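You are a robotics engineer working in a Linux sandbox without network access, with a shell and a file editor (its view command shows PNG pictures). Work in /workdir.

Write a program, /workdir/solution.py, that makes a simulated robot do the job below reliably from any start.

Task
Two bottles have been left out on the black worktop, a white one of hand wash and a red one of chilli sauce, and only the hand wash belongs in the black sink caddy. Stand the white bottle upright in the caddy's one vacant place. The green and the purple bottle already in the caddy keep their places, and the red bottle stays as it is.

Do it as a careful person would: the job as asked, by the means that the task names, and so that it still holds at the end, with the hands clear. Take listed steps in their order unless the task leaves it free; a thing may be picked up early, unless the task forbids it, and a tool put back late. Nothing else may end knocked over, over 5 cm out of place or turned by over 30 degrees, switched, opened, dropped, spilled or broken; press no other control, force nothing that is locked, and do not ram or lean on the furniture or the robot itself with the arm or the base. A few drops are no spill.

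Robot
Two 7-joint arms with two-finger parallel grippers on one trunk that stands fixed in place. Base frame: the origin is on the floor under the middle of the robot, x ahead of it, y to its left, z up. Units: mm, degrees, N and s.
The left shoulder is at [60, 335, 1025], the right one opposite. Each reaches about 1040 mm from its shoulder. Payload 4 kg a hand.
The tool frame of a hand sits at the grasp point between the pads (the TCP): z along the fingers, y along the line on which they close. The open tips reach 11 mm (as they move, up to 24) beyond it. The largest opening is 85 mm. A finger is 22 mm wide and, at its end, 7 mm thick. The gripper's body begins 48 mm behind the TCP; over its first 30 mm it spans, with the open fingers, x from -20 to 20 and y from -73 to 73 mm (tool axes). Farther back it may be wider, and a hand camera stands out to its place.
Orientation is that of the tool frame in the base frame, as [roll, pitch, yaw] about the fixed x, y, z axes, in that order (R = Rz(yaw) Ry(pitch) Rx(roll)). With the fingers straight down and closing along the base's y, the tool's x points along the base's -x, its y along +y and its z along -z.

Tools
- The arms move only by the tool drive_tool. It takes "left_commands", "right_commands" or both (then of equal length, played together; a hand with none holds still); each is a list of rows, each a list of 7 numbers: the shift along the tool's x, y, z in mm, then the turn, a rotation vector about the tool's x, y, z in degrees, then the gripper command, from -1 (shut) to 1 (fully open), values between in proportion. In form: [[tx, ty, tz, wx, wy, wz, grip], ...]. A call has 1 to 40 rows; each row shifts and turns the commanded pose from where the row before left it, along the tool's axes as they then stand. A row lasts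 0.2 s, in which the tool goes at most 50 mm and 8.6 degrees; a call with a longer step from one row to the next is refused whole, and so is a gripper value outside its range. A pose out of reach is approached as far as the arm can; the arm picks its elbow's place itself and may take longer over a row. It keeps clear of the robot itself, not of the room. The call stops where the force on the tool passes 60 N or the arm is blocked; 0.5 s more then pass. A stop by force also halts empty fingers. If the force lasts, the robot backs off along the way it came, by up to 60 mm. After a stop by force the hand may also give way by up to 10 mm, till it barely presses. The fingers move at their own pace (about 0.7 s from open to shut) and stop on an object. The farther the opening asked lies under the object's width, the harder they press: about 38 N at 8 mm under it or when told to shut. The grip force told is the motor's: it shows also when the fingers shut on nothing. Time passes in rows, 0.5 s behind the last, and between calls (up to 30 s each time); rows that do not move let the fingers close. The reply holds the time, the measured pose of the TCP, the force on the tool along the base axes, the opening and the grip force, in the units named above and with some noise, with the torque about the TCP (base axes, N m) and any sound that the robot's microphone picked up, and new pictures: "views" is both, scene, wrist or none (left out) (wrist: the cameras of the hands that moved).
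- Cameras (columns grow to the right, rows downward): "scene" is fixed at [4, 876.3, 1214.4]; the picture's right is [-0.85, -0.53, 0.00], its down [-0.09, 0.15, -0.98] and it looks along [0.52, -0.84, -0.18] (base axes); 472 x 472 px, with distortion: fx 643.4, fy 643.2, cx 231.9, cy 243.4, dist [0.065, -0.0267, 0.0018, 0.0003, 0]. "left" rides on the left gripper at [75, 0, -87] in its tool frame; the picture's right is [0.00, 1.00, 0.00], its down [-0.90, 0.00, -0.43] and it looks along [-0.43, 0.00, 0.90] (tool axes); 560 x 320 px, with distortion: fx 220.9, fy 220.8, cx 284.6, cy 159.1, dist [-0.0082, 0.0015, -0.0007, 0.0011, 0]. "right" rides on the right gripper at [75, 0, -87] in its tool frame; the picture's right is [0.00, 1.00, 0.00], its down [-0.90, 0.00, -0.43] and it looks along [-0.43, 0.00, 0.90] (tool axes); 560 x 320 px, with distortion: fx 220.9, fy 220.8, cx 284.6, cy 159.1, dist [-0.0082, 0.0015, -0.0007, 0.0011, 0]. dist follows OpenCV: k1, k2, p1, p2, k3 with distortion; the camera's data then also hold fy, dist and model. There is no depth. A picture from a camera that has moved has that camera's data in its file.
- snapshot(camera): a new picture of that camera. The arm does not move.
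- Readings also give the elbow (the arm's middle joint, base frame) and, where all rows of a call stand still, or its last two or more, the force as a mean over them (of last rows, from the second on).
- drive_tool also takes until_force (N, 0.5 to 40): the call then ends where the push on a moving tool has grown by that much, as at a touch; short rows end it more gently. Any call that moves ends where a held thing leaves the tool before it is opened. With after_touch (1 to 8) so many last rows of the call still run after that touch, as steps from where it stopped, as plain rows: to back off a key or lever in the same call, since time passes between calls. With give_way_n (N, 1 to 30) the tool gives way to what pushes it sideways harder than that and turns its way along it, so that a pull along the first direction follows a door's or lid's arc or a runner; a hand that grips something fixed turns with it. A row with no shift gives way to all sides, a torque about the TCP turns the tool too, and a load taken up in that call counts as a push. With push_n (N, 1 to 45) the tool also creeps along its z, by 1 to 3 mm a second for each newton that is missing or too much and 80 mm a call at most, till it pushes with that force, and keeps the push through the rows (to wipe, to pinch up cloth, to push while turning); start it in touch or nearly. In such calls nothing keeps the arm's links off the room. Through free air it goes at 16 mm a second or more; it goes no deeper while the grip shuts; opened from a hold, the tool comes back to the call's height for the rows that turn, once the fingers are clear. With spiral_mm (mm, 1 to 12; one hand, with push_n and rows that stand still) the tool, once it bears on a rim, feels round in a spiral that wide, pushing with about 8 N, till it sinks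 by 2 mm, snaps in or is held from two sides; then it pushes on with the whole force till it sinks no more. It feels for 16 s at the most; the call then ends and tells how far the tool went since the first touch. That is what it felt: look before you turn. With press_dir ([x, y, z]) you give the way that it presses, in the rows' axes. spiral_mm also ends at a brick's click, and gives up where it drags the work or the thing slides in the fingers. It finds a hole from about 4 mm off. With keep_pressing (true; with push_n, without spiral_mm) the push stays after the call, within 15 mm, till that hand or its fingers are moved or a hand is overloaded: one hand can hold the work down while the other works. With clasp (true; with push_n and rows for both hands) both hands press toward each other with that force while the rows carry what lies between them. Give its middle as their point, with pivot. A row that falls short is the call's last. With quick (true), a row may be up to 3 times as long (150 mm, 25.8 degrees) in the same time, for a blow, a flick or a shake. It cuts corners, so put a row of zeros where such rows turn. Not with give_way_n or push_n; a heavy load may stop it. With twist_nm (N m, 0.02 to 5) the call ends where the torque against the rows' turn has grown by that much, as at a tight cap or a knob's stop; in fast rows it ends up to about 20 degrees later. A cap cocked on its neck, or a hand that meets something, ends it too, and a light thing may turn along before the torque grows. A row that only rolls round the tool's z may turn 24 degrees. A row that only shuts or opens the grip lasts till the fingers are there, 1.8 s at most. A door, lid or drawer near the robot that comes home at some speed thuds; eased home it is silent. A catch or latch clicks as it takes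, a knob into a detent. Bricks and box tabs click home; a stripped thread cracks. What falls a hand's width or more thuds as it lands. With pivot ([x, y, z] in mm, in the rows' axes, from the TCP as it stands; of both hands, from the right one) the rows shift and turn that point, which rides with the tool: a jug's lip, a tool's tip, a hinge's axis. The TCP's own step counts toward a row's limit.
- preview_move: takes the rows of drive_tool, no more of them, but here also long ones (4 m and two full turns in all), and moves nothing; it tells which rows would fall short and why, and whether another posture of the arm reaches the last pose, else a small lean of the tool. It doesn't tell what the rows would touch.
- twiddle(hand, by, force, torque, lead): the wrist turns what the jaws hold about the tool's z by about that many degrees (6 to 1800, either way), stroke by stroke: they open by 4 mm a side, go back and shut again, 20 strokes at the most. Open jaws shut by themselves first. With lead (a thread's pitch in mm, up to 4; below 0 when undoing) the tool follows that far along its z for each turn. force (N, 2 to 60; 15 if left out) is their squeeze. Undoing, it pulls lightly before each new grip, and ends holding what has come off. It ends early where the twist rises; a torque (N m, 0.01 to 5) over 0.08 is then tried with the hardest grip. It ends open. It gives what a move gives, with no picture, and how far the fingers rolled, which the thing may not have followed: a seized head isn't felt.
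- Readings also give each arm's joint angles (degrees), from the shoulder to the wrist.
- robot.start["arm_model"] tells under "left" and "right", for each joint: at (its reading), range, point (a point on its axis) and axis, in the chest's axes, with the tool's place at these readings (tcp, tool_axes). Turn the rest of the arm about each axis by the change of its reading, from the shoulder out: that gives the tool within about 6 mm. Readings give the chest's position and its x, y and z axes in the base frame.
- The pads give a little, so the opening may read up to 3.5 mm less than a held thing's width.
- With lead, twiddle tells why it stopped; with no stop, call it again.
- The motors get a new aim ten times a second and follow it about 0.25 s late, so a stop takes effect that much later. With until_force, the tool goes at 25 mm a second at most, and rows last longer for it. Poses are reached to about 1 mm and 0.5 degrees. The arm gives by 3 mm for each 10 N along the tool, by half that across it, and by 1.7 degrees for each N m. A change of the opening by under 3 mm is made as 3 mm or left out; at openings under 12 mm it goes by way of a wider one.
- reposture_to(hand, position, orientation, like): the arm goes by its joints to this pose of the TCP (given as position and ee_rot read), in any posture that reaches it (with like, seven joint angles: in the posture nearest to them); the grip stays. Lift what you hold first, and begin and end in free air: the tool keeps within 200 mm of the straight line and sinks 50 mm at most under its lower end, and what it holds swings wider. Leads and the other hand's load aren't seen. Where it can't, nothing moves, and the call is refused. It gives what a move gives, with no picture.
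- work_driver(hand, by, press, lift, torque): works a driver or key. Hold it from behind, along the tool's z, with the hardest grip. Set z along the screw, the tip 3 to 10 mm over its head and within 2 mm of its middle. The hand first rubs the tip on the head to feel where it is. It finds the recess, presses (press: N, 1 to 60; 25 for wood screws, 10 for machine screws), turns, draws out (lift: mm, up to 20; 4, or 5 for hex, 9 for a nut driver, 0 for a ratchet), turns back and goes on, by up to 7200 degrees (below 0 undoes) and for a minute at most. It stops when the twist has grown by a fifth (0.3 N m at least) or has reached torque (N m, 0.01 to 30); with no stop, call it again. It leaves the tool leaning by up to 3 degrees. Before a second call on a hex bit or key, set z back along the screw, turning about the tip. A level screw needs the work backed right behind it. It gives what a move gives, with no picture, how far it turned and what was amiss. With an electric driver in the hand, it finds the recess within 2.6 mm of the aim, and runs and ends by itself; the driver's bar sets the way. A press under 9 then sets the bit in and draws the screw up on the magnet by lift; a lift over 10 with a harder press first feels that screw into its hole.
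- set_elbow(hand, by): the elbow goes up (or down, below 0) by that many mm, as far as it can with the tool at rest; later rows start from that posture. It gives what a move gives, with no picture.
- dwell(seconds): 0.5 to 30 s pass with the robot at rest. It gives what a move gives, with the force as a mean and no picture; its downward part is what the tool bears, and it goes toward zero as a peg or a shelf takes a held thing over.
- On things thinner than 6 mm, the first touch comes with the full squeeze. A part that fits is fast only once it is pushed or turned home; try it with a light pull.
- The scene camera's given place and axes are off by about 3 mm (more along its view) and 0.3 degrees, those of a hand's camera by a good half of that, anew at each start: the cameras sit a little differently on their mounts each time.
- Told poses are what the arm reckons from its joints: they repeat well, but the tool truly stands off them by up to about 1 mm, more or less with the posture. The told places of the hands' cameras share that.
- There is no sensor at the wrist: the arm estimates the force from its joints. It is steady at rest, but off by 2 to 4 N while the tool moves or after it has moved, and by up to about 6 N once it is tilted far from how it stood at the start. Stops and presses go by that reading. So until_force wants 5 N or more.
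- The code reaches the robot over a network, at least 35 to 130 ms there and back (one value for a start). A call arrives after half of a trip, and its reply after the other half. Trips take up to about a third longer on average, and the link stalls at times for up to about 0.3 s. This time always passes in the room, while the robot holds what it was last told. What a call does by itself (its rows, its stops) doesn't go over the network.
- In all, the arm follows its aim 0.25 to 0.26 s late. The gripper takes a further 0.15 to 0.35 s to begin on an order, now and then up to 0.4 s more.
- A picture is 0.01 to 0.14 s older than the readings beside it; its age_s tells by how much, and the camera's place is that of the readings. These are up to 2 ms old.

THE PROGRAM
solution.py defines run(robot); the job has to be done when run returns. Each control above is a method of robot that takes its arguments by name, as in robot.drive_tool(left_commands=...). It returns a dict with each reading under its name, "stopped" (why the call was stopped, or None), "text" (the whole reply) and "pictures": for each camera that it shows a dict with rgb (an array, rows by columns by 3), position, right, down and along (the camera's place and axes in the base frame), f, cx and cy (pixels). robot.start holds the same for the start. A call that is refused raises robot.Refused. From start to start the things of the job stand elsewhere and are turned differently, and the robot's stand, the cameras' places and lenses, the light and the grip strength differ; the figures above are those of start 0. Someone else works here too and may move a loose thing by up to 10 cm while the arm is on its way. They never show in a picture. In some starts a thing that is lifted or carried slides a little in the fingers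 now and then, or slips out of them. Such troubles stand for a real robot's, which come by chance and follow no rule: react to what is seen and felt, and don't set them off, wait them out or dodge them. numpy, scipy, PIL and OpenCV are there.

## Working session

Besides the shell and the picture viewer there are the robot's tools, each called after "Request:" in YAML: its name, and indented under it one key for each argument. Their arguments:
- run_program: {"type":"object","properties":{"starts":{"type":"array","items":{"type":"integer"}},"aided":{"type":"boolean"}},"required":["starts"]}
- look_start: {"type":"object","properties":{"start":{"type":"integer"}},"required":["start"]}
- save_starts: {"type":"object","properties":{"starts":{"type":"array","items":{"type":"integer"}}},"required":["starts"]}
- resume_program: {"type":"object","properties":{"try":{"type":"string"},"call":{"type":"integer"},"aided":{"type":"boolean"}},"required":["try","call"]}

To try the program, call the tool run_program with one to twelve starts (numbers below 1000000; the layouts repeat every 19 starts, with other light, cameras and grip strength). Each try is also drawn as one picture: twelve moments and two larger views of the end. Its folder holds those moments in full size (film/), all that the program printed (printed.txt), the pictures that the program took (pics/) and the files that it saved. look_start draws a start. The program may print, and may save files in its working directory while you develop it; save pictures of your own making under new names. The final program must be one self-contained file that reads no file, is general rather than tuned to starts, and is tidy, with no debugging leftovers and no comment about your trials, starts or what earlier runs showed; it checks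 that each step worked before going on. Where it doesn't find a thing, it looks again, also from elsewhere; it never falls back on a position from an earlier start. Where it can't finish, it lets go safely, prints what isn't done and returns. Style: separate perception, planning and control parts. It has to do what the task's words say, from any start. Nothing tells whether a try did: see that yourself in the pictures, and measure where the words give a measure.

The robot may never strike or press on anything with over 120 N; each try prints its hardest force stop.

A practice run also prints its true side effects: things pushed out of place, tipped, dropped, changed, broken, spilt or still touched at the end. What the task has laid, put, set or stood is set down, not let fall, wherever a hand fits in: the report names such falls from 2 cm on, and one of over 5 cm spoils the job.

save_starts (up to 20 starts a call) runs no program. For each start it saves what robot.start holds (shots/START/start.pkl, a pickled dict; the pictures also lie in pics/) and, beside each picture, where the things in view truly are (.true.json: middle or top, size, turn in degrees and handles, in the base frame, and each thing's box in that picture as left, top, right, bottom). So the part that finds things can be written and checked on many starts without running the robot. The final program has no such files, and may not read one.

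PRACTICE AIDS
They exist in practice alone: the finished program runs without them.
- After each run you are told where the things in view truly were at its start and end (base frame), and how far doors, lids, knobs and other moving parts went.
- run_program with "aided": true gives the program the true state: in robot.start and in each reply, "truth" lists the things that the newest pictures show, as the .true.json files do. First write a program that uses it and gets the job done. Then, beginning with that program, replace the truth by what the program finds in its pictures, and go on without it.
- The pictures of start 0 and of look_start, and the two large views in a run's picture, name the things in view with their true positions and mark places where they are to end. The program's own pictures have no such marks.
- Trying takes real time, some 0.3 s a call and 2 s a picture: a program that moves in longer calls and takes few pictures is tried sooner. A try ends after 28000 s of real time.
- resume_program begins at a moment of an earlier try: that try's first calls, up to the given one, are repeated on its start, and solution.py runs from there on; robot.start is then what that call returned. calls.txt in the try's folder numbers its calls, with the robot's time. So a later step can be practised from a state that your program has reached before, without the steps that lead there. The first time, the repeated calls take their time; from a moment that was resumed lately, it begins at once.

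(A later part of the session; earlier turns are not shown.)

Request:
run_program:
  starts: [100,101,102,103,104,105,106,107,108,109]
  aided: false

```text
start 100: the program ran to its end; ended at 54 s after 39 calls; force stops 0; side effects: none; picture: runs/020_start100/film.png
truly, at the start (base frame, mm): hand wash bottle middle [618.0, 5.0, 905.0], turned 42.0 degrees; chilli sauce bottle cap middle [544.0, 220.0, 1000.0], turned to -0.0 degrees (shut 0.0, open 150.0); chilli sauce bottle middle [545.0, 219.0, 907.0], turned -90.0 degrees; kitchen cleaner bottle middle [728.0, -165.0, 966.0], turned -160.0 degrees
truly, at the end (base frame, mm): hand wash bottle middle [654.0, -169.0, 909.0], turned 74.0 degrees; dish soap bottle pump middle [807.0, -144.0, 1124.0], slid to -0.0 (shut 0.0, open 16.0); kitchen cleaner bottle middle [728.0, -165.0, 966.0], turned -160.0 degrees; dish soap bottle middle [814.0, -165.0, 956.0], turned -160.0 degrees; sink caddy middle [731.0, -175.0, 882.0], turned -90.0 degrees; chilli sauce bottle cap middle [544.0, 220.0, 1000.0], turned to -0.0 degrees (shut 0.0, open 150.0)
truly, parts that move: chilli sauce bottle cap turns from 0 (shut) to 150 (open) degrees: -0 at the start, -0 to -0 on the way, -0 at the end; dish soap bottle pump slides from 0 (shut) to 16 (open) mm: -0 at the start, -0 to -0 on the way, -0 at the end; sink tap lever turns from 0 (shut) to 50 (open) degrees: 0 at the start, 0 to 0 on the way, 0 at the end
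Done: the hand wash stands in the caddy.

start 101: the program ran to its end; ended at 50 s after 40 calls; force stops 0; side effects: none; picture: runs/020_start101/film.png
truly, at the start (base frame, mm): hand wash bottle middle [679.0, -47.0, 905.0], turned 102.0 degrees; sink caddy top [731.0, -225.0, 824.0], turned -90.0 degrees; chilli sauce bottle cap middle [583.0, 170.0, 1000.0], turned to -0.0 degrees (shut 0.0, open 150.0); chilli sauce bottle middle [584.0, 169.0, 907.0], turned -90.0 degrees; kitchen cleaner bottle middle [728.0, -215.0, 966.0], turned -160.0 degrees; dish soap bottle pump middle [807.0, -194.0, 1124.0], slid to -0.0 (shut 0.0, open 16.0); sink caddy middle [731.0, -225.0, 882.0], turned -90.0 degrees
truly, at the end (base frame, mm): hand wash bottle middle [653.0, -219.0, 909.0], turned 112.0 degrees; dish soap bottle pump middle [807.0, -194.0, 1124.0], slid to -0.0 (shut 0.0, open 16.0); kitchen cleaner bottle middle [728.0, -215.0, 966.0], turned -160.0 degrees; dish soap bottle middle [814.0, -215.0, 956.0], turned -160.0 degrees; sink caddy middle [731.0, -225.0, 882.0], turned -90.0 degrees; chilli sauce bottle cap middle [583.0, 170.0, 1000.0], turned to -0.0 degrees (shut 0.0, open 150.0)
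truly, parts that move: chilli sauce bottle cap turns from 0 (shut) to 150 (open) degrees: -0 at the start, -0 to -0 on the way, -0 at the end; dish soap bottle pump slides from 0 (shut) to 16 (open) mm: -0 at the start, -0 to -0 on the way, -0 at the end; sink tap lever turns from 0 (shut) to 50 (open) degrees: 0 at the start, 0 to 0 on the way, 0 at the end
Done: the hand wash stands in the caddy.

start 102: the program ran to its end; ended at 55 s after 40 calls; force stops 0; side effects: none; picture: runs/020_start102/film.png
truly, at the start (base frame, mm): hand wash bottle middle [747.0, 43.0, 905.0], turned -76.0 degrees; chilli sauce bottle cap middle [730.0, 220.0, 1000.0], turned to -0.0 degrees (shut 0.0, open 150.0); chilli sauce bottle middle [731.0, 219.0, 907.0], turned -90.0 degrees; kitchen cleaner bottle middle [828.0, -165.0, 966.0], turned -160.0 degrees
truly, at the end (base frame, mm): hand wash bottle middle [753.0, -169.0, 909.0], turned -71.0 degrees; dish soap bottle pump middle [907.0, -144.0, 1124.0], slid to -0.0 (shut 0.0, open 16.0); kitchen cleaner bottle middle [828.0, -165.0, 966.0], turned -160.0 degrees; dish soap bottle middle [914.0, -165.0, 956.0], turned -160.0 degrees; sink caddy middle [831.0, -175.0, 882.0], turned -90.0 degrees; chilli sauce bottle cap middle [730.0, 220.0, 1000.0], turned to -0.0 degrees (shut 0.0, open 150.0)
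truly, parts that move: chilli sauce bottle cap turns from 0 (shut) to 150 (open) degrees: -0 at the start, -0 to -0 on the way, -0 at the end; dish soap bottle pump slides from 0 (shut) to 16 (open) mm: -0 at the start, -0 to -0 on the way, -0 at the end; sink tap lever turns from 0 (shut) to 50 (open) degrees: 0 at the start, 0 to 0 on the way, 0 at the end
Done: the hand wash stands in the caddy.

start 103: the program ran to its end; ended at 56 s after 41 calls; force stops 0; side effects: none; picture: runs/020_start103/film.png
truly, at the start (base frame, mm): hand wash bottle middle [707.0, 13.0, 905.0], turned 90.0 degrees; sink caddy top [731.0, -175.0, 824.0], turned -90.0 degrees; chilli sauce bottle cap middle [609.0, 220.0, 1000.0], turned to -0.0 degrees (shut 0.0, open 150.0); kitchen cleaner bottle middle [728.0, -165.0, 966.0], turned -160.0 degrees; chilli sauce bottle middle [610.0, 219.0, 907.0], turned -90.0 degrees; dish soap bottle pump middle [807.0, -144.0, 1124.0], slid to -0.0 (shut 0.0, open 16.0); sink caddy middle [731.0, -175.0, 882.0], turned -90.0 degrees; dish soap bottle middle [814.0, -165.0, 956.0], turned -160.0 degrees
truly, at the end (base frame, mm): hand wash bottle middle [653.0, -170.0, 909.0], turned 117.0 degrees; dish soap bottle pump middle [807.0, -144.0, 1124.0], slid to -0.0 (shut 0.0, open 16.0); kitchen cleaner bottle middle [728.0, -165.0, 966.0], turned -160.0 degrees; dish soap bottle middle [815.0, -165.0, 956.0], turned -160.0 degrees; sink caddy middle [731.0, -175.0, 882.0], turned -90.0 degrees; chilli sauce bottle cap middle [609.0, 220.0, 1000.0], turned to -0.0 degrees (shut 0.0, open 150.0)
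truly, parts that move: chilli sauce bottle cap turns from 0 (shut) to 150 (open) degrees: -0 at the start, -0 to -0 on the way, -0 at the end; dish soap bottle pump slides from 0 (shut) to 16 (open) mm: -0 at the start, -0 to -0 on the way, -0 at the end; sink tap lever turns from 0 (shut) to 50 (open) degrees: 0 at the start, 0 to 0 on the way, 0 at the end
Done: the hand wash stands in the caddy.

start 104: the program ran to its end; ended at 55 s after 39 calls; force stops 0; side effects: none; picture: runs/020_start104/film.png
truly, at the start (base frame, mm): hand wash bottle middle [683.0, 40.0, 905.0], turned 171.0 degrees; chilli sauce bottle cap middle [594.0, 220.0, 1000.0], turned to -0.0 degrees (shut 0.0, open 150.0); chilli sauce bottle middle [595.0, 219.0, 907.0], turned -90.0 degrees; kitchen cleaner bottle middle [728.0, -165.0, 966.0], turned -160.0 degrees
truly, at the end (base frame, mm): hand wash bottle middle [653.0, -171.0, 909.0], turned -159.0 degrees; dish soap bottle pump middle [807.0, -144.0, 1124.0], slid to -0.0 (shut 0.0, open 16.0); kitchen cleaner bottle middle [728.0, -165.0, 966.0], turned -160.0 degrees; dish soap bottle middle [814.0, -165.0, 956.0], turned -160.0 degrees; sink caddy middle [731.0, -175.0, 882.0], turned -90.0 degrees; chilli sauce bottle cap middle [594.0, 220.0, 1000.0], turned to -0.0 degrees (shut 0.0, open 150.0)
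truly, parts that move: chilli sauce bottle cap turns from 0 (shut) to 150 (open) degrees: -0 at the start, -0 to -0 on the way, -0 at the end; dish soap bottle pump slides from 0 (shut) to 16 (open) mm: -0 at the start, -0 to -0 on the way, -0 at the end; sink tap lever turns from 0 (shut) to 50 (open) degrees: 0 at the start, 0 to 0 on the way, 0 at the end
Done: the hand wash stands in the caddy.

start 105: the program ran to its end; ended at 52 s after 38 calls; force stops 0; side effects: none; picture: runs/020_start105/film.png
truly, at the start (base frame, mm): hand wash bottle middle [576.0, -24.0, 905.0], turned 73.0 degrees; chilli sauce bottle cap middle [556.0, 220.0, 1000.0], turned to -0.0 degrees (shut 0.0, open 150.0); chilli sauce bottle middle [557.0, 219.0, 907.0], turned -90.0 degrees; kitchen cleaner bottle middle [728.0, -165.0, 966.0], turned -160.0 degrees
truly, at the end (base frame, mm): hand wash bottle middle [651.0, -168.0, 909.0], turned 103.0 degrees; dish soap bottle pump middle [807.0, -144.0, 1124.0], slid to -0.0 (shut 0.0, open 16.0); kitchen cleaner bottle middle [728.0, -165.0, 966.0], turned -160.0 degrees; dish soap bottle middle [814.0, -165.0, 956.0], turned -160.0 degrees; sink caddy middle [731.0, -175.0, 882.0], turned -90.0 degrees; chilli sauce bottle cap middle [556.0, 220.0, 1000.0], turned to -0.0 degrees (shut 0.0, open 150.0)
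truly, parts that move: chilli sauce bottle cap turns from 0 (shut) to 150 (open) degrees: -0 at the start, -0 to -0 on the way, -0 at the end; dish soap bottle pump slides from 0 (shut) to 16 (open) mm: -0 at the start, -0 to -0 on the way, -0 at the end; sink tap lever turns from 0 (shut) to 50 (open) degrees: 0 at the start, 0 to 0 on the way, 0 at the end
Done: the hand wash stands in the caddy.

start 106: the program ran to its end; ended at 56 s after 39 calls; force stops 0; side effects: none; picture: runs/020_start106/film.png
truly, at the start (base frame, mm): hand wash bottle middle [528.0, 71.0, 905.0], turned 140.0 degrees; chilli sauce bottle cap middle [486.0, 170.0, 1000.0], turned to -0.0 degrees (shut 0.0, open 150.0); chilli sauce bottle middle [487.0, 169.0, 907.0], turned -90.0 degrees; kitchen cleaner bottle middle [778.0, -215.0, 966.0], turned -160.0 degrees; sink caddy middle [781.0, -225.0, 882.0], turned -90.0 degrees
truly, at the end (base frame, mm): hand wash bottle middle [703.0, -222.0, 909.0], turned 109.0 degrees; dish soap bottle pump middle [857.0, -194.0, 1124.0], slid to -0.0 (shut 0.0, open 16.0); kitchen cleaner bottle middle [778.0, -215.0, 966.0], turned -160.0 degrees; dish soap bottle middle [864.0, -215.0, 956.0], turned -160.0 degrees; sink caddy middle [781.0, -225.0, 882.0], turned -90.0 degrees; chilli sauce bottle cap middle [486.0, 170.0, 1000.0], turned to -0.0 degrees (shut 0.0, open 150.0)
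truly, parts that move: chilli sauce bottle cap turns from 0 (shut) to 150 (open) degrees: -0 at the start, -0 to -0 on the way, -0 at the end; dish soap bottle pump slides from 0 (shut) to 16 (open) mm: -0 at the start, -0 to -0 on the way, -0 at the end; sink tap lever turns from 0 (shut) to 50 (open) degrees: 0 at the start, 0 to 0 on the way, 0 at the end
Done: the hand wash stands in the caddy.

start 107: the program ran to its end; ended at 57 s after 39 calls; force stops 0; side effects: none; picture: runs/020_start107/film.png
truly, at the start (base frame, mm): hand wash bottle middle [670.0, 46.0, 905.0], turned 84.0 degrees; chilli sauce bottle cap middle [589.0, 220.0, 1000.0], turned to -0.0 degrees (shut 0.0, open 150.0); chilli sauce bottle middle [590.0, 219.0, 907.0], turned -90.0 degrees; kitchen cleaner bottle middle [778.0, -165.0, 966.0], turned -160.0 degrees; sink caddy middle [781.0, -175.0, 882.0], turned -90.0 degrees
truly, at the end (base frame, mm): hand wash bottle middle [702.0, -170.0, 909.0], turned 114.0 degrees; dish soap bottle pump middle [857.0, -144.0, 1124.0], slid to -0.0 (shut 0.0, open 16.0); kitchen cleaner bottle middle [778.0, -165.0, 966.0], turned -160.0 degrees; dish soap bottle middle [864.0, -165.0, 956.0], turned -160.0 degrees; sink caddy middle [781.0, -175.0, 882.0], turned -90.0 degrees; chilli sauce bottle cap middle [589.0, 220.0, 1000.0], turned to -0.0 degrees (shut 0.0, open 150.0)
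truly, parts that move: chilli sauce bottle cap turns from 0 (shut) to 150 (open) degrees: -0 at the start, -0 to -0 on the way, -0 at the end; dish soap bottle pump slides from 0 (shut) to 16 (open) mm: -0 at the start, -0 to -0 on the way, -0 at the end; sink tap lever turns from 0 (shut) to 50 (open) degrees: 0 at the start, 0 to 0 on the way, 0 at the end
Done: the hand wash stands in the caddy.

start 108: the program ran to its end; ended at 55 s after 39 calls; force stops 0; side effects: none; picture: runs/020_start108/film.png
truly, at the start (base frame, mm): hand wash bottle middle [718.0, -1.0, 905.0], turned -83.0 degrees; chilli sauce bottle cap middle [599.0, 70.0, 1000.0], turned to -0.0 degrees (shut 0.0, open 150.0); chilli sauce bottle middle [600.0, 69.0, 907.0], turned -90.0 degrees
truly, at the end (base frame, mm): hand wash bottle middle [753.0, -168.0, 909.0], turned -113.0 degrees; dish soap bottle pump middle [907.0, -144.0, 1124.0], slid to -0.0 (shut 0.0, open 16.0); kitchen cleaner bottle middle [828.0, -165.0, 966.0], turned -160.0 degrees; chilli sauce bottle cap middle [599.0, 70.0, 1000.0], turned to -0.0 degrees (shut 0.0, open 150.0); dish soap bottle middle [914.0, -165.0, 956.0], turned -160.0 degrees; sink caddy middle [831.0, -175.0, 882.0], turned -90.0 degrees; chilli sauce bottle middle [600.0, 69.0, 907.0], turned -90.0 degrees
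truly, parts that move: chilli sauce bottle cap turns from 0 (shut) to 150 (open) degrees: -0 at the start, -0 to -0 on the way, -0 at the end; dish soap bottle pump slides from 0 (shut) to 16 (open) mm: -0 at the start, -0 to -0 on the way, -0 at the end; sink tap lever turns from 0 (shut) to 50 (open) degrees: 0 at the start, 0 to 0 on the way, 0 at the end
Done: the hand wash stands in the caddy.

start 109: the program ran to its end; ended at 52 s after 39 calls; force stops 0; side effects: none; picture: runs/020_start109/film.png
truly, at the start (base frame, mm): hand wash bottle middle [587.0, 81.0, 905.0], turned -4.0 degrees; chilli sauce bottle cap middle [443.0, 220.0, 1000.0], turned to -0.0 degrees (shut 0.0, open 150.0); chilli sauce bottle middle [444.0, 219.0, 907.0], turned -90.0 degrees; kitchen cleaner bottle middle [728.0, -165.0, 966.0], turned -160.0 degrees
truly, at the end (base frame, mm): hand wash bottle middle [654.0, -171.0, 909.0], turned 26.0 degrees; dish soap bottle pump middle [807.0, -144.0, 1124.0], slid to -0.0 (shut 0.0, open 16.0); kitchen cleaner bottle middle [728.0, -165.0, 966.0], turned -160.0 degrees; dish soap bottle middle [814.0, -165.0, 956.0], turned -160.0 degrees; sink caddy middle [731.0, -175.0, 882.0], turned -90.0 degrees; chilli sauce bottle cap middle [443.0, 220.0, 1000.0], turned to -0.0 degrees (shut 0.0, open 150.0)
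truly, parts that move: chilli sauce bottle cap turns from 0 (shut) to 150 (open) degrees: -0 at the start, -0 to -0 on the way, -0 at the end; dish soap bottle pump slides from 0 (shut) to 16 (open) mm: -0 at the start, -0 to -0 on the way, -0 at the end; sink tap lever turns from 0 (shut) to 50 (open) degrees: 0 at the start, 0 to 0 on the way, 0 at the end
Done: the hand wash stands in the caddy.
```

View /workdir/runs/020_start106/film.png

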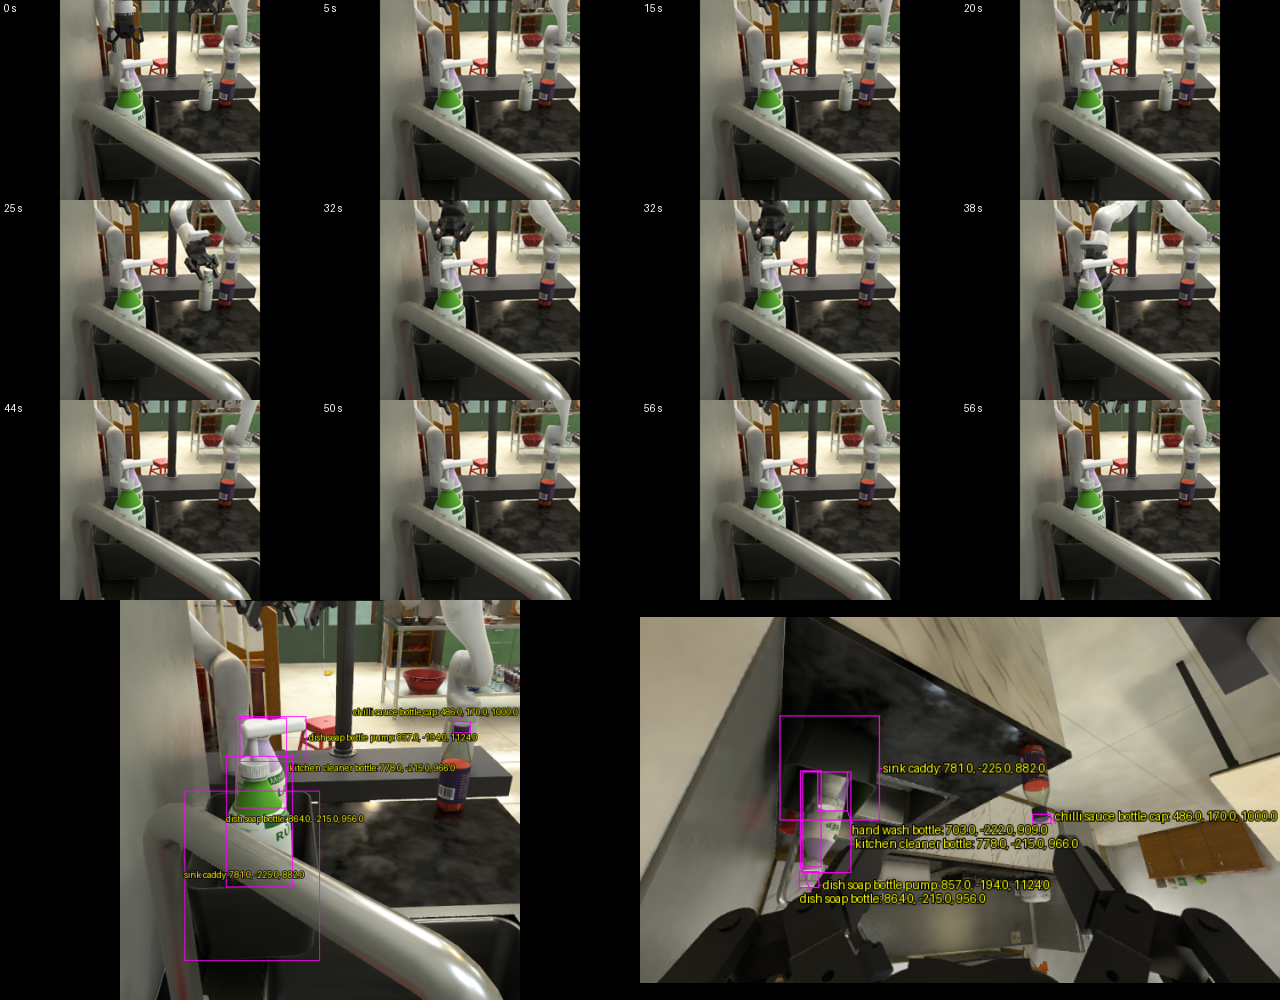

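Request:
run_program:
  starts: [110,111,112,113,114,115,116,117,118,1234,56789,424242]
  aided: false

```text
start 110: the program ran to its end; ended at 79 s after 59 calls; force stops 0; side effects: none; picture: runs/021_start110/film.png
truly, at the start (base frame, mm): hand wash bottle middle [632.0, 35.0, 905.0], turned 77.0 degrees; sink caddy top [731.0, -175.0, 824.0], turned -90.0 degrees; chilli sauce bottle cap middle [545.0, 220.0, 1000.0], turned to -0.0 degrees (shut 0.0, open 150.0); chilli sauce bottle middle [546.0, 219.0, 907.0], turned -90.0 degrees; kitchen cleaner bottle middle [728.0, -165.0, 966.0], turned -160.0 degrees; sink caddy middle [731.0, -175.0, 882.0], turned -90.0 degrees; dish soap bottle pump middle [807.0, -144.0, 1124.0], slid to -0.0 (shut 0.0, open 16.0); dish soap bottle middle [814.0, -165.0, 956.0], turned -160.0 degrees
truly, at the end (base frame, mm): hand wash bottle middle [652.0, -172.0, 909.0], turned 106.0 degrees; dish soap bottle pump middle [807.0, -144.0, 1124.0], slid to -0.0 (shut 0.0, open 16.0); kitchen cleaner bottle middle [728.0, -165.0, 966.0], turned -160.0 degrees; dish soap bottle middle [814.0, -165.0, 956.0], turned -160.0 degrees; sink caddy middle [731.0, -175.0, 882.0], turned -90.0 degrees; chilli sauce bottle cap middle [545.0, 220.0, 1000.0], turned to -0.0 degrees (shut 0.0, open 150.0)
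truly, parts that move: chilli sauce bottle cap turns from 0 (shut) to 150 (open) degrees: -0 at the start, -0 to -0 on the way, -0 at the end; dish soap bottle pump slides from 0 (shut) to 16 (open) mm: -0 at the start, -0 to -0 on the way, -0 at the end; sink tap lever turns from 0 (shut) to 50 (open) degrees: 0 at the start, 0 to 0 on the way, 0 at the end
Looking again: the bottle slipped out of the fingers.
Done: the hand wash stands in the caddy.

start 111: the program ran to its end; ended at 59 s after 39 calls; force stops 0; side effects: none; picture: runs/021_start111/film.png
truly, at the start (base frame, mm): hand wash bottle middle [634.0, 25.0, 905.0], turned 158.0 degrees; chilli sauce bottle cap middle [511.0, 220.0, 1000.0], turned to -0.0 degrees (shut 0.0, open 150.0); chilli sauce bottle middle [512.0, 219.0, 907.0], turned -90.0 degrees; kitchen cleaner bottle middle [778.0, -165.0, 966.0], turned -160.0 degrees
truly, at the end (base frame, mm): hand wash bottle middle [703.0, -168.0, 909.0], turned -172.0 degrees; dish soap bottle pump middle [857.0, -144.0, 1124.0], slid to -0.0 (shut 0.0, open 16.0); kitchen cleaner bottle middle [778.0, -165.0, 966.0], turned -160.0 degrees; dish soap bottle middle [864.0, -165.0, 956.0], turned -160.0 degrees; sink caddy middle [781.0, -175.0, 882.0], turned -90.0 degrees; chilli sauce bottle cap middle [511.0, 220.0, 1000.0], turned to -0.0 degrees (shut 0.0, open 150.0)
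truly, parts that move: chilli sauce bottle cap turns from 0 (shut) to 150 (open) degrees: -0 at the start, -0 to -0 on the way, -0 at the end; dish soap bottle pump slides from 0 (shut) to 16 (open) mm: -0 at the start, -0 to -0 on the way, -0 at the end; sink tap lever turns from 0 (shut) to 50 (open) degrees: 0 at the start, 0 to 0 on the way, 0 at the end
Done: the hand wash stands in the caddy.

start 112: the program ran to its end; ended at 73 s after 63 calls; force stops 0; side effects: none; picture: runs/021_start112/film.png
truly, at the start (base frame, mm): hand wash bottle middle [559.0, -28.0, 905.0], turned 2.0 degrees; chilli sauce bottle cap middle [499.0, 50.0, 1000.0], turned to -0.0 degrees (shut 0.0, open 150.0); chilli sauce bottle middle [500.0, 49.0, 907.0], turned -90.0 degrees; kitchen cleaner bottle middle [728.0, -215.0, 966.0], turned -160.0 degrees; dish soap bottle pump middle [807.0, -194.0, 1124.0], slid to -0.0 (shut 0.0, open 16.0)
truly, at the end (base frame, mm): hand wash bottle middle [655.0, -219.0, 909.0], turned -65.0 degrees; dish soap bottle pump middle [807.0, -194.0, 1124.0], slid to -0.0 (shut 0.0, open 16.0); kitchen cleaner bottle middle [728.0, -215.0, 966.0], turned -160.0 degrees; chilli sauce bottle cap middle [499.0, 50.0, 1000.0], turned to -0.0 degrees (shut 0.0, open 150.0); dish soap bottle middle [814.0, -215.0, 956.0], turned -160.0 degrees; sink caddy middle [731.0, -225.0, 882.0], turned -90.0 degrees; chilli sauce bottle middle [500.0, 49.0, 907.0], turned -90.0 degrees
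truly, parts that move: chilli sauce bottle cap turns from 0 (shut) to 150 (open) degrees: -0 at the start, -0 to -0 on the way, -0 at the end; dish soap bottle pump slides from 0 (shut) to 16 (open) mm: -0 at the start, -0 to -0 on the way, -0 at the end; sink tap lever turns from 0 (shut) to 50 (open) degrees: 0 at the start, 0 to 0 on the way, 0 at the end
Looking again: the bottle slipped out of the fingers.
Done: the hand wash stands in the caddy.

start 113: the program ran to its end; ended at 74 s after 60 calls; force stops 0; side effects: none; picture: runs/021_start113/film.png
truly, at the start (base frame, mm): hand wash bottle middle [662.0, 64.0, 905.0], turned -162.0 degrees; chilli sauce bottle cap middle [629.0, 220.0, 1000.0], turned to -0.0 degrees (shut 0.0, open 150.0); chilli sauce bottle middle [630.0, 219.0, 907.0], turned -90.0 degrees; kitchen cleaner bottle middle [728.0, -165.0, 966.0], turned -160.0 degrees; dish soap bottle pump middle [807.0, -144.0, 1124.0], slid to -0.0 (shut 0.0, open 16.0)
truly, at the end (base frame, mm): hand wash bottle middle [653.0, -171.0, 909.0], turned -134.0 degrees; dish soap bottle pump middle [807.0, -144.0, 1124.0], slid to -0.0 (shut 0.0, open 16.0); kitchen cleaner bottle middle [728.0, -165.0, 966.0], turned -160.0 degrees; dish soap bottle middle [814.0, -165.0, 956.0], turned -160.0 degrees; sink caddy middle [731.0, -175.0, 882.0], turned -90.0 degrees; chilli sauce bottle cap middle [629.0, 220.0, 1000.0], turned to -0.0 degrees (shut 0.0, open 150.0)
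truly, parts that move: chilli sauce bottle cap turns from 0 (shut) to 150 (open) degrees: -0 at the start, -0 to -0 on the way, -0 at the end; dish soap bottle pump slides from 0 (shut) to 16 (open) mm: -0 at the start, -0 to -0 on the way, -0 at the end; sink tap lever turns from 0 (shut) to 50 (open) degrees: 0 at the start, 0 to 0 on the way, 0 at the end
Looking again: the bottle slipped out of the fingers.
Done: the hand wash stands in the caddy.

start 114: the program ran to its end; ended at 57 s after 39 calls; force stops 0; side effects: none; picture: runs/021_start114/film.png
truly, at the start (base frame, mm): hand wash bottle middle [776.0, 86.0, 905.0], turned -100.0 degrees; chilli sauce bottle cap middle [599.0, 159.0, 1000.0], turned to -0.0 degrees (shut 0.0, open 150.0); chilli sauce bottle middle [600.0, 158.0, 907.0], turned -90.0 degrees
truly, at the end (base frame, mm): hand wash bottle middle [752.0, -169.0, 909.0], turned -100.0 degrees; dish soap bottle pump middle [907.0, -144.0, 1124.0], slid to -0.0 (shut 0.0, open 16.0); kitchen cleaner bottle middle [828.0, -165.0, 966.0], turned -160.0 degrees; dish soap bottle middle [914.0, -165.0, 956.0], turned -160.0 degrees; sink caddy middle [831.0, -175.0, 882.0], turned -90.0 degrees; chilli sauce bottle cap middle [599.0, 159.0, 1000.0], turned to -0.0 degrees (shut 0.0, open 150.0)
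truly, parts that move: chilli sauce bottle cap turns from 0 (shut) to 150 (open) degrees: -0 at the start, -0 to -0 on the way, -0 at the end; dish soap bottle pump slides from 0 (shut) to 16 (open) mm: -0 at the start, -0 to -0 on the way, -0 at the end; sink tap lever turns from 0 (shut) to 50 (open) degrees: 0 at the start, 0 to 0 on the way, 0 at the end
Done: the hand wash stands in the caddy.

start 115: the program ran to its end; ended at 84 s after 61 calls; force stops 0; side effects: none; picture: runs/021_start115/film.png
truly, at the start (base frame, mm): hand wash bottle middle [670.0, -16.0, 905.0], turned -110.0 degrees; chilli sauce bottle cap middle [549.0, 8.0, 1000.0], turned to -0.0 degrees (shut 0.0, open 150.0); chilli sauce bottle middle [550.0, 7.0, 907.0], turned -90.0 degrees
truly, at the end (base frame, mm): hand wash bottle middle [702.0, -219.0, 909.0], turned -37.0 degrees; dish soap bottle pump middle [857.0, -194.0, 1124.0], slid to -0.0 (shut 0.0, open 16.0); kitchen cleaner bottle middle [778.0, -215.0, 966.0], turned -160.0 degrees; chilli sauce bottle cap middle [549.0, 8.0, 1000.0], turned to -0.0 degrees (shut 0.0, open 150.0); dish soap bottle middle [864.0, -215.0, 956.0], turned -160.0 degrees; sink caddy middle [781.0, -225.0, 882.0], turned -90.0 degrees; chilli sauce bottle middle [550.0, 7.0, 907.0], turned -90.0 degrees
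truly, parts that move: chilli sauce bottle cap turns from 0 (shut) to 150 (open) degrees: -0 at the start, -0 to -0 on the way, -0 at the end; dish soap bottle pump slides from 0 (shut) to 16 (open) mm: -0 at the start, -0 to -0 on the way, -0 at the end; sink tap lever turns from 0 (shut) to 50 (open) degrees: 0 at the start, 0 to 0 on the way, 0 at the end
Looking again: the bottle slipped out of the fingers.
Done: the hand wash stands in the caddy.

start 116: the program ran to its end; ended at 54 s after 39 calls; force stops 0; side effects: none; picture: runs/021_start116/film.png
truly, at the start (base frame, mm): hand wash bottle middle [735.0, 44.0, 905.0], turned 118.0 degrees; chilli sauce bottle cap middle [549.0, 181.0, 1000.0], turned to -0.0 degrees (shut 0.0, open 150.0); chilli sauce bottle middle [550.0, 180.0, 907.0], turned -90.0 degrees; kitchen cleaner bottle middle [778.0, -165.0, 966.0], turned -160.0 degrees; sink caddy middle [781.0, -175.0, 882.0], turned -90.0 degrees
truly, at the end (base frame, mm): hand wash bottle middle [702.0, -171.0, 909.0], turned 138.0 degrees; dish soap bottle pump middle [857.0, -144.0, 1124.0], slid to -0.0 (shut 0.0, open 16.0); kitchen cleaner bottle middle [778.0, -165.0, 966.0], turned -160.0 degrees; dish soap bottle middle [864.0, -165.0, 956.0], turned -160.0 degrees; sink caddy middle [781.0, -175.0, 882.0], turned -90.0 degrees; chilli sauce bottle cap middle [549.0, 181.0, 1000.0], turned to -0.0 degrees (shut 0.0, open 150.0)
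truly, parts that move: chilli sauce bottle cap turns from 0 (shut) to 150 (open) degrees: -0 at the start, -0 to -0 on the way, -0 at the end; dish soap bottle pump slides from 0 (shut) to 16 (open) mm: -0 at the start, -0 to -0 on the way, -0 at the end; sink tap lever turns from 0 (shut) to 50 (open) degrees: 0 at the start, 0 to 0 on the way, 0 at the end
Done: the hand wash stands in the caddy.

start 117: the program ran to its end; ended at 54 s after 39 calls; force stops 0; side effects: none; picture: runs/021_start117/film.png
truly, at the start (base frame, mm): hand wash bottle middle [710.0, -42.0, 905.0], turned -101.0 degrees; chilli sauce bottle cap middle [599.0, 86.0, 1000.0], turned to -0.0 degrees (shut 0.0, open 150.0); chilli sauce bottle middle [600.0, 85.0, 907.0], turned -90.0 degrees; kitchen cleaner bottle middle [828.0, -215.0, 966.0], turned -160.0 degrees; sink caddy middle [831.0, -225.0, 882.0], turned -90.0 degrees; dish soap bottle pump middle [907.0, -194.0, 1124.0], slid to -0.0 (shut 0.0, open 16.0)
truly, at the end (base frame, mm): hand wash bottle middle [753.0, -222.0, 909.0], turned -101.0 degrees; dish soap bottle pump middle [907.0, -194.0, 1124.0], slid to -0.0 (shut 0.0, open 16.0); kitchen cleaner bottle middle [828.0, -215.0, 966.0], turned -160.0 degrees; dish soap bottle middle [914.0, -215.0, 956.0], turned -160.0 degrees; chilli sauce bottle cap middle [599.0, 86.0, 1000.0], turned to -0.0 degrees (shut 0.0, open 150.0); sink caddy middle [831.0, -225.0, 882.0], turned -90.0 degrees; chilli sauce bottle middle [600.0, 85.0, 907.0], turned -90.0 degrees
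truly, parts that move: chilli sauce bottle cap turns from 0 (shut) to 150 (open) degrees: -0 at the start, -0 to -0 on the way, -0 at the end; dish soap bottle pump slides from 0 (shut) to 16 (open) mm: -0 at the start, -0 to -0 on the way, -0 at the end; sink tap lever turns from 0 (shut) to 50 (open) degrees: 0 at the start, 0 to 0 on the way, 0 at the end
Done: the hand wash stands in the caddy.

start 118: the program ran to its end; ended at 61 s after 42 calls; force stops 0; side effects: none; picture: runs/021_start118/film.png
truly, at the start (base frame, mm): hand wash bottle middle [768.0, -1.0, 905.0], turned 80.0 degrees; chilli sauce bottle cap middle [599.0, 74.0, 1000.0], turned to -0.0 degrees (shut 0.0, open 150.0); chilli sauce bottle middle [600.0, 73.0, 907.0], turned -90.0 degrees; kitchen cleaner bottle middle [828.0, -215.0, 966.0], turned -160.0 degrees; sink caddy middle [831.0, -225.0, 882.0], turned -90.0 degrees
truly, at the end (base frame, mm): hand wash bottle middle [753.0, -220.0, 909.0], turned 110.0 degrees; dish soap bottle pump middle [907.0, -194.0, 1124.0], slid to -0.0 (shut 0.0, open 16.0); kitchen cleaner bottle middle [828.0, -215.0, 966.0], turned -160.0 degrees; dish soap bottle middle [914.0, -215.0, 956.0], turned -160.0 degrees; chilli sauce bottle cap middle [599.0, 74.0, 1000.0], turned to -0.0 degrees (shut 0.0, open 150.0); sink caddy middle [831.0, -225.0, 882.0], turned -90.0 degrees; chilli sauce bottle middle [600.0, 73.0, 907.0], turned -90.0 degrees
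truly, parts that move: chilli sauce bottle cap turns from 0 (shut) to 150 (open) degrees: -0 at the start, -0 to -0 on the way, -0 at the end; dish soap bottle pump slides from 0 (shut) to 16 (open) mm: -0 at the start, -0 to -0 on the way, -0 at the end; sink tap lever turns from 0 (shut) to 50 (open) degrees: 0 at the start, 0 to 0 on the way, 0 at the end
Done: the hand wash stands in the caddy.

start 1234: the program ran to its end; ended at 55 s after 39 calls; force stops 0; side effects: none; picture: runs/021_start1234/film.png
truly, at the start (base frame, mm): hand wash bottle middle [662.0, 64.0, 905.0], turned -162.0 degrees; sink caddy top [731.0, -175.0, 824.0], turned -90.0 degrees; chilli sauce bottle cap middle [629.0, 220.0, 1000.0], turned to -0.0 degrees (shut 0.0, open 150.0); chilli sauce bottle middle [630.0, 219.0, 907.0], turned -90.0 degrees; kitchen cleaner bottle middle [728.0, -165.0, 966.0], turned -160.0 degrees; dish soap bottle pump middle [807.0, -144.0, 1124.0], slid to -0.0 (shut 0.0, open 16.0); sink caddy middle [731.0, -175.0, 882.0], turned -90.0 degrees
truly, at the end (base frame, mm): hand wash bottle middle [654.0, -169.0, 909.0], turned -142.0 degrees; dish soap bottle pump middle [807.0, -144.0, 1124.0], slid to -0.0 (shut 0.0, open 16.0); kitchen cleaner bottle middle [728.0, -165.0, 966.0], turned -160.0 degrees; dish soap bottle middle [814.0, -165.0, 956.0], turned -160.0 degrees; sink caddy middle [731.0, -175.0, 882.0], turned -90.0 degrees; chilli sauce bottle cap middle [629.0, 220.0, 1000.0], turned to -0.0 degrees (shut 0.0, open 150.0)
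truly, parts that move: chilli sauce bottle cap turns from 0 (shut) to 150 (open) degrees: -0 at the start, -0 to -0 on the way, -0 at the end; dish soap bottle pump slides from 0 (shut) to 16 (open) mm: -0 at the start, -0 to -0 on the way, -0 at the end; sink tap lever turns from 0 (shut) to 50 (open) degrees: 0 at the start, 0 to 0 on the way, 0 at the end
Done: the hand wash stands in the caddy.

start 56789: the program ran to its end; ended at 58 s after 41 calls; force stops 0; side effects: none; picture: runs/021_start56789/film.png
truly, at the start (base frame, mm): hand wash bottle middle [559.0, -28.0, 905.0], turned 2.0 degrees; sink caddy top [731.0, -225.0, 824.0], turned -90.0 degrees; chilli sauce bottle cap middle [499.0, 50.0, 1000.0], turned to -0.0 degrees (shut 0.0, open 150.0); chilli sauce bottle middle [500.0, 49.0, 907.0], turned -90.0 degrees; kitchen cleaner bottle middle [728.0, -215.0, 966.0], turned -160.0 degrees; dish soap bottle pump middle [807.0, -194.0, 1124.0], slid to -0.0 (shut 0.0, open 16.0); sink caddy middle [731.0, -225.0, 882.0], turned -90.0 degrees
truly, at the end (base frame, mm): hand wash bottle middle [654.0, -222.0, 909.0], turned -59.0 degrees; dish soap bottle pump middle [807.0, -194.0, 1124.0], slid to -0.0 (shut 0.0, open 16.0); kitchen cleaner bottle middle [728.0, -215.0, 966.0], turned -160.0 degrees; chilli sauce bottle cap middle [499.0, 50.0, 1000.0], turned to -0.0 degrees (shut 0.0, open 150.0); dish soap bottle middle [814.0, -215.0, 956.0], turned -160.0 degrees; sink caddy middle [731.0, -225.0, 882.0], turned -90.0 degrees; chilli sauce bottle middle [500.0, 49.0, 907.0], turned -90.0 degrees
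truly, parts that move: chilli sauce bottle cap turns from 0 (shut) to 150 (open) degrees: -0 at the start, -0 to -0 on the way, -0 at the end; dish soap bottle pump slides from 0 (shut) to 16 (open) mm: -0 at the start, -0 to -0 on the way, -0 at the end; sink tap lever turns from 0 (shut) to 50 (open) degrees: 0 at the start, 0 to 0 on the way, 0 at the end
Done: the hand wash stands in the caddy.

start 424242: the program ran to its end; ended at 54 s after 40 calls; force stops 0; side effects: none; picture: runs/021_start424242/film.png
truly, at the start (base frame, mm): hand wash bottle middle [576.0, -24.0, 905.0], turned 73.0 degrees; chilli sauce bottle cap middle [556.0, 220.0, 1000.0], turned to -0.0 degrees (shut 0.0, open 150.0); chilli sauce bottle middle [557.0, 219.0, 907.0], turned -90.0 degrees; kitchen cleaner bottle middle [728.0, -165.0, 966.0], turned -160.0 degrees; dish soap bottle pump middle [807.0, -144.0, 1124.0], slid to -0.0 (shut 0.0, open 16.0); sink caddy middle [731.0, -175.0, 882.0], turned -90.0 degrees
truly, at the end (base frame, mm): hand wash bottle middle [652.0, -168.0, 909.0], turned 101.0 degrees; dish soap bottle pump middle [807.0, -144.0, 1124.0], slid to -0.0 (shut 0.0, open 16.0); kitchen cleaner bottle middle [728.0, -165.0, 966.0], turned -160.0 degrees; dish soap bottle middle [814.0, -165.0, 956.0], turned -160.0 degrees; sink caddy middle [731.0, -175.0, 882.0], turned -90.0 degrees; chilli sauce bottle cap middle [556.0, 220.0, 1000.0], turned to -0.0 degrees (shut 0.0, open 150.0)
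truly, parts that move: chilli sauce bottle cap turns from 0 (shut) to 150 (open) degrees: -0 at the start, -0 to -0 on the way, -0 at the end; dish soap bottle pump slides from 0 (shut) to 16 (open) mm: -0 at the start, -0 to -0 on the way, -0 at the end; sink tap lever turns from 0 (shut) to 50 (open) degrees: 0 at the start, 0 to 0 on the way, 0 at the end
Done: the hand wash stands in the caddy.
```

```bash
cd /workdir && cmp solution.py dev/final_v1.py && echo same && python3 - <<'EOF'
import glob,cv2,numpy as np
ims=[]
for d in sorted(glob.glob('runs/02[01]_start*')):
    f=sorted(glob.glob(d+'/pics/*left.png'))[-1]; im=cv2.imread(f)[40:320,170:400].copy()
    cv2.putText(im,d.split('start')[1],(4,18),0,0.6,(0,255,255),2); ims.append(im)
for s in (110,112,113,115):
    fs=sorted(glob.glob(f'runs/021_start{s}/pics/*left.png')); print(s,[x.split('/')[-1][:3] for x in fs])
    im=cv2.imread(fs[5])[40:320,170:400].copy(); cv2.putText(im,f'{s} after slip',(4,18),0,0.6,(0,0,255),2); ims.append(im)
while len(ims)%7: ims.append(np.zeros_like(ims[0]))
cv2.imwrite('dev/ends.png',np.vstack([np.hstack(ims[j:j+7]) for j in range(0,len(ims),7)]))
EOF
```

```text
same
110 ['000', '008', '010', '013', '017', '021', '031', '034', '036', '041', '044', '049', '064', '066', '069']
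112 ['000', '008', '010', '012', '019', '023', '034', '037', '039', '046', '049', '054', '067', '069', '072']
113 ['000', '007', '009', '011', '016', '020', '031', '034', '036', '041', '044', '049', '064', '066', '068']
115 ['000', '007', '009', '012', '016', '020', '032', '034', '036', '041', '045', '050', '066', '068', '070']
```

View /workdir/dev/ends.png

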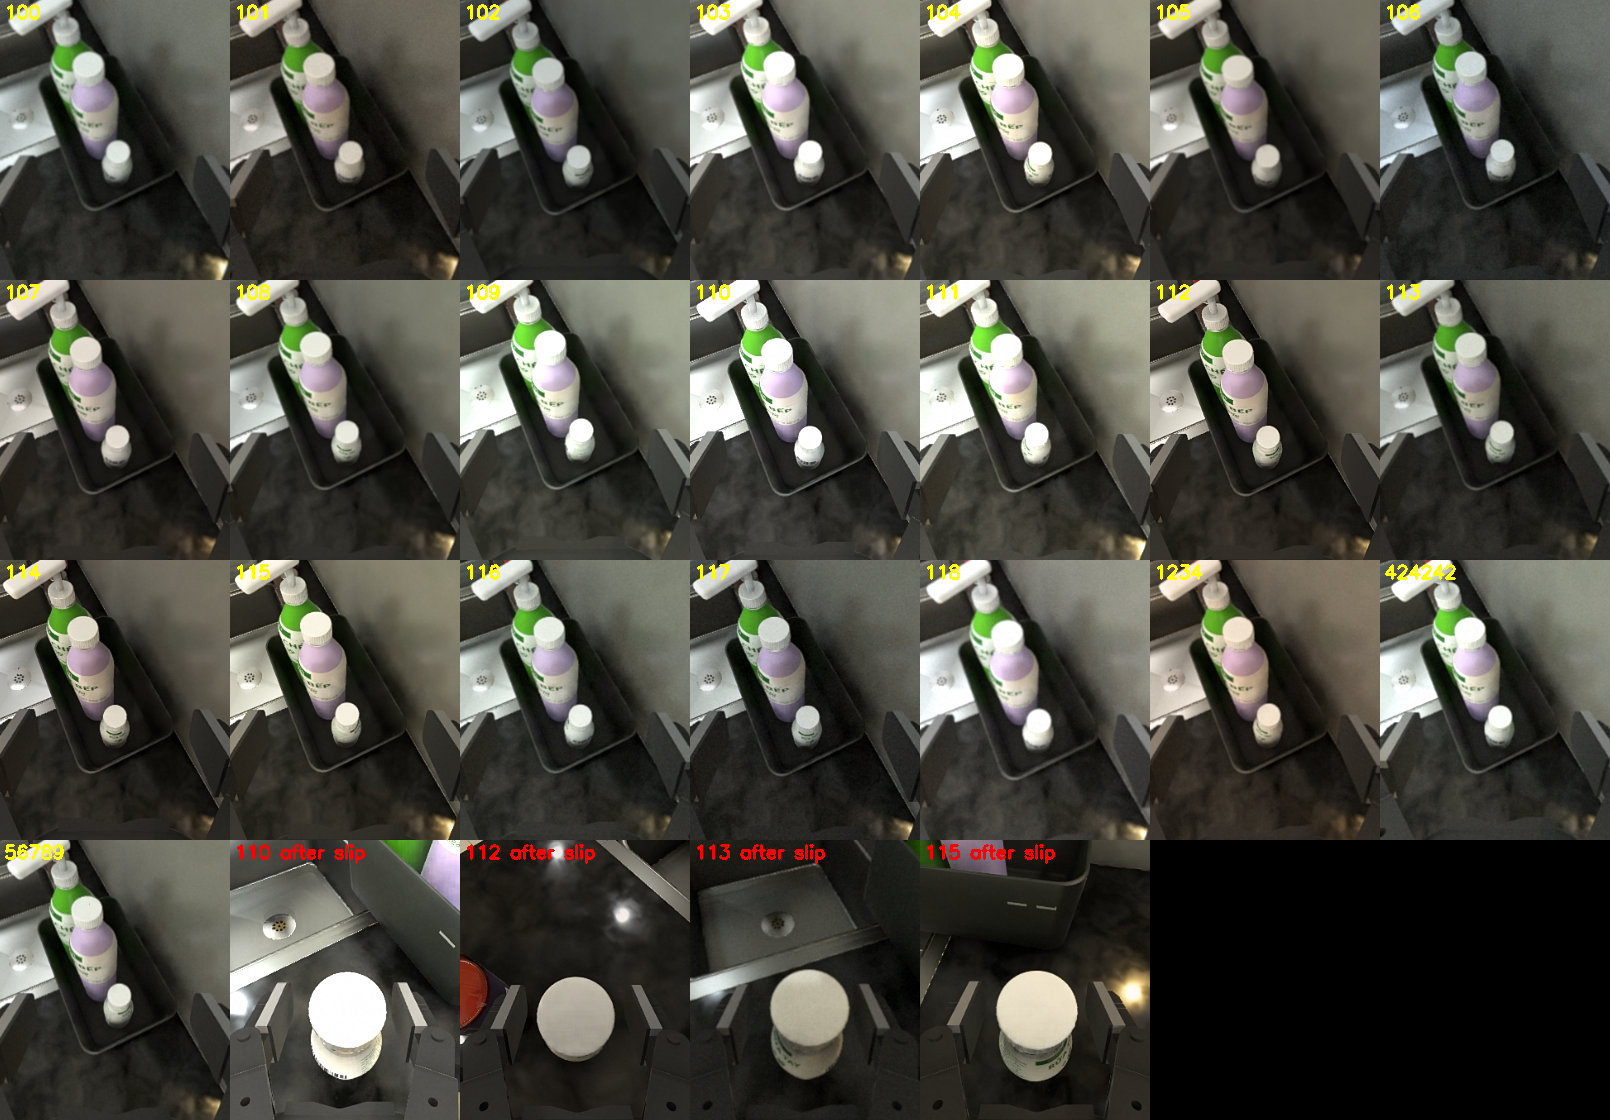

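```bash
cd /workdir && python3 - <<'EOF'
import glob,cv2,numpy as np
ims=[]
for s in (110,112,113,115):
    fs=sorted(glob.glob(f'runs/021_start{s}/pics/*left.png')); im=cv2.imread(fs[6]).copy(); cv2.putText(im,f'{s} {fs[6][-12:-9]}',(4,18),0,0.6,(0,0,255),2); ims.append(im)
cv2.imwrite('dev/slips.png',np.vstack([np.hstack(ims[:2]),np.hstack(ims[2:])]))
EOF
sed -n 20,27p runs/021_start110/calls.txt | cut -c1-150
```

```text
20 30.2 s drive_tool
21 31.0 s drive_tool
22 31.1 s preview_move
23 33.5 s drive_tool
24 35.3 s drive_tool
25 36.1 s drive_tool
26 36.2 s snapshot
27 38.5 s drive_tool
```

View /workdir/dev/slips.png

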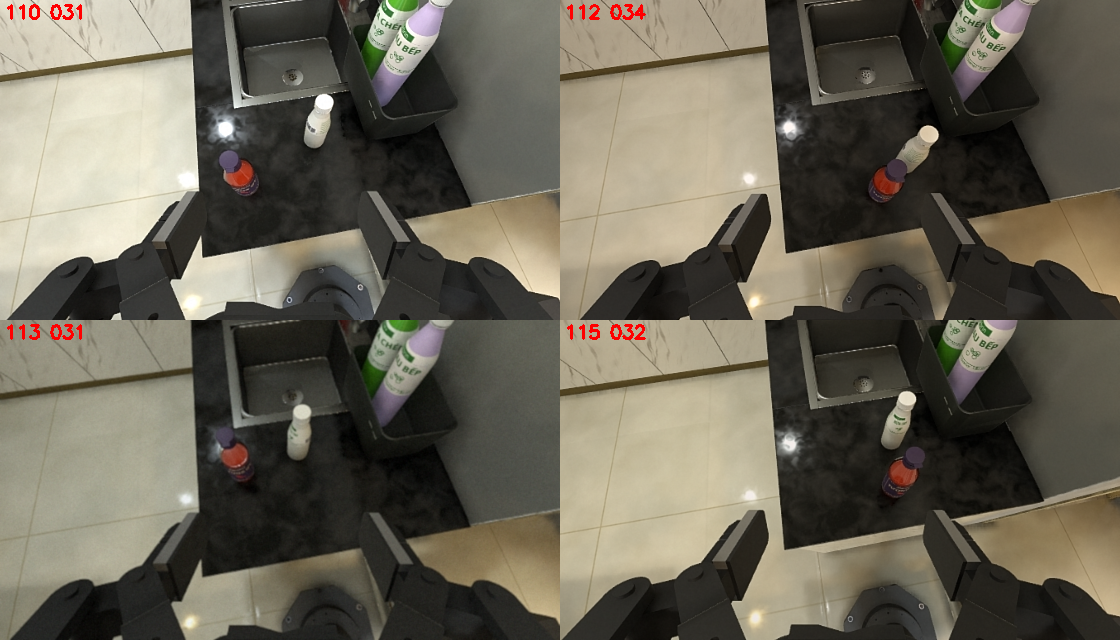

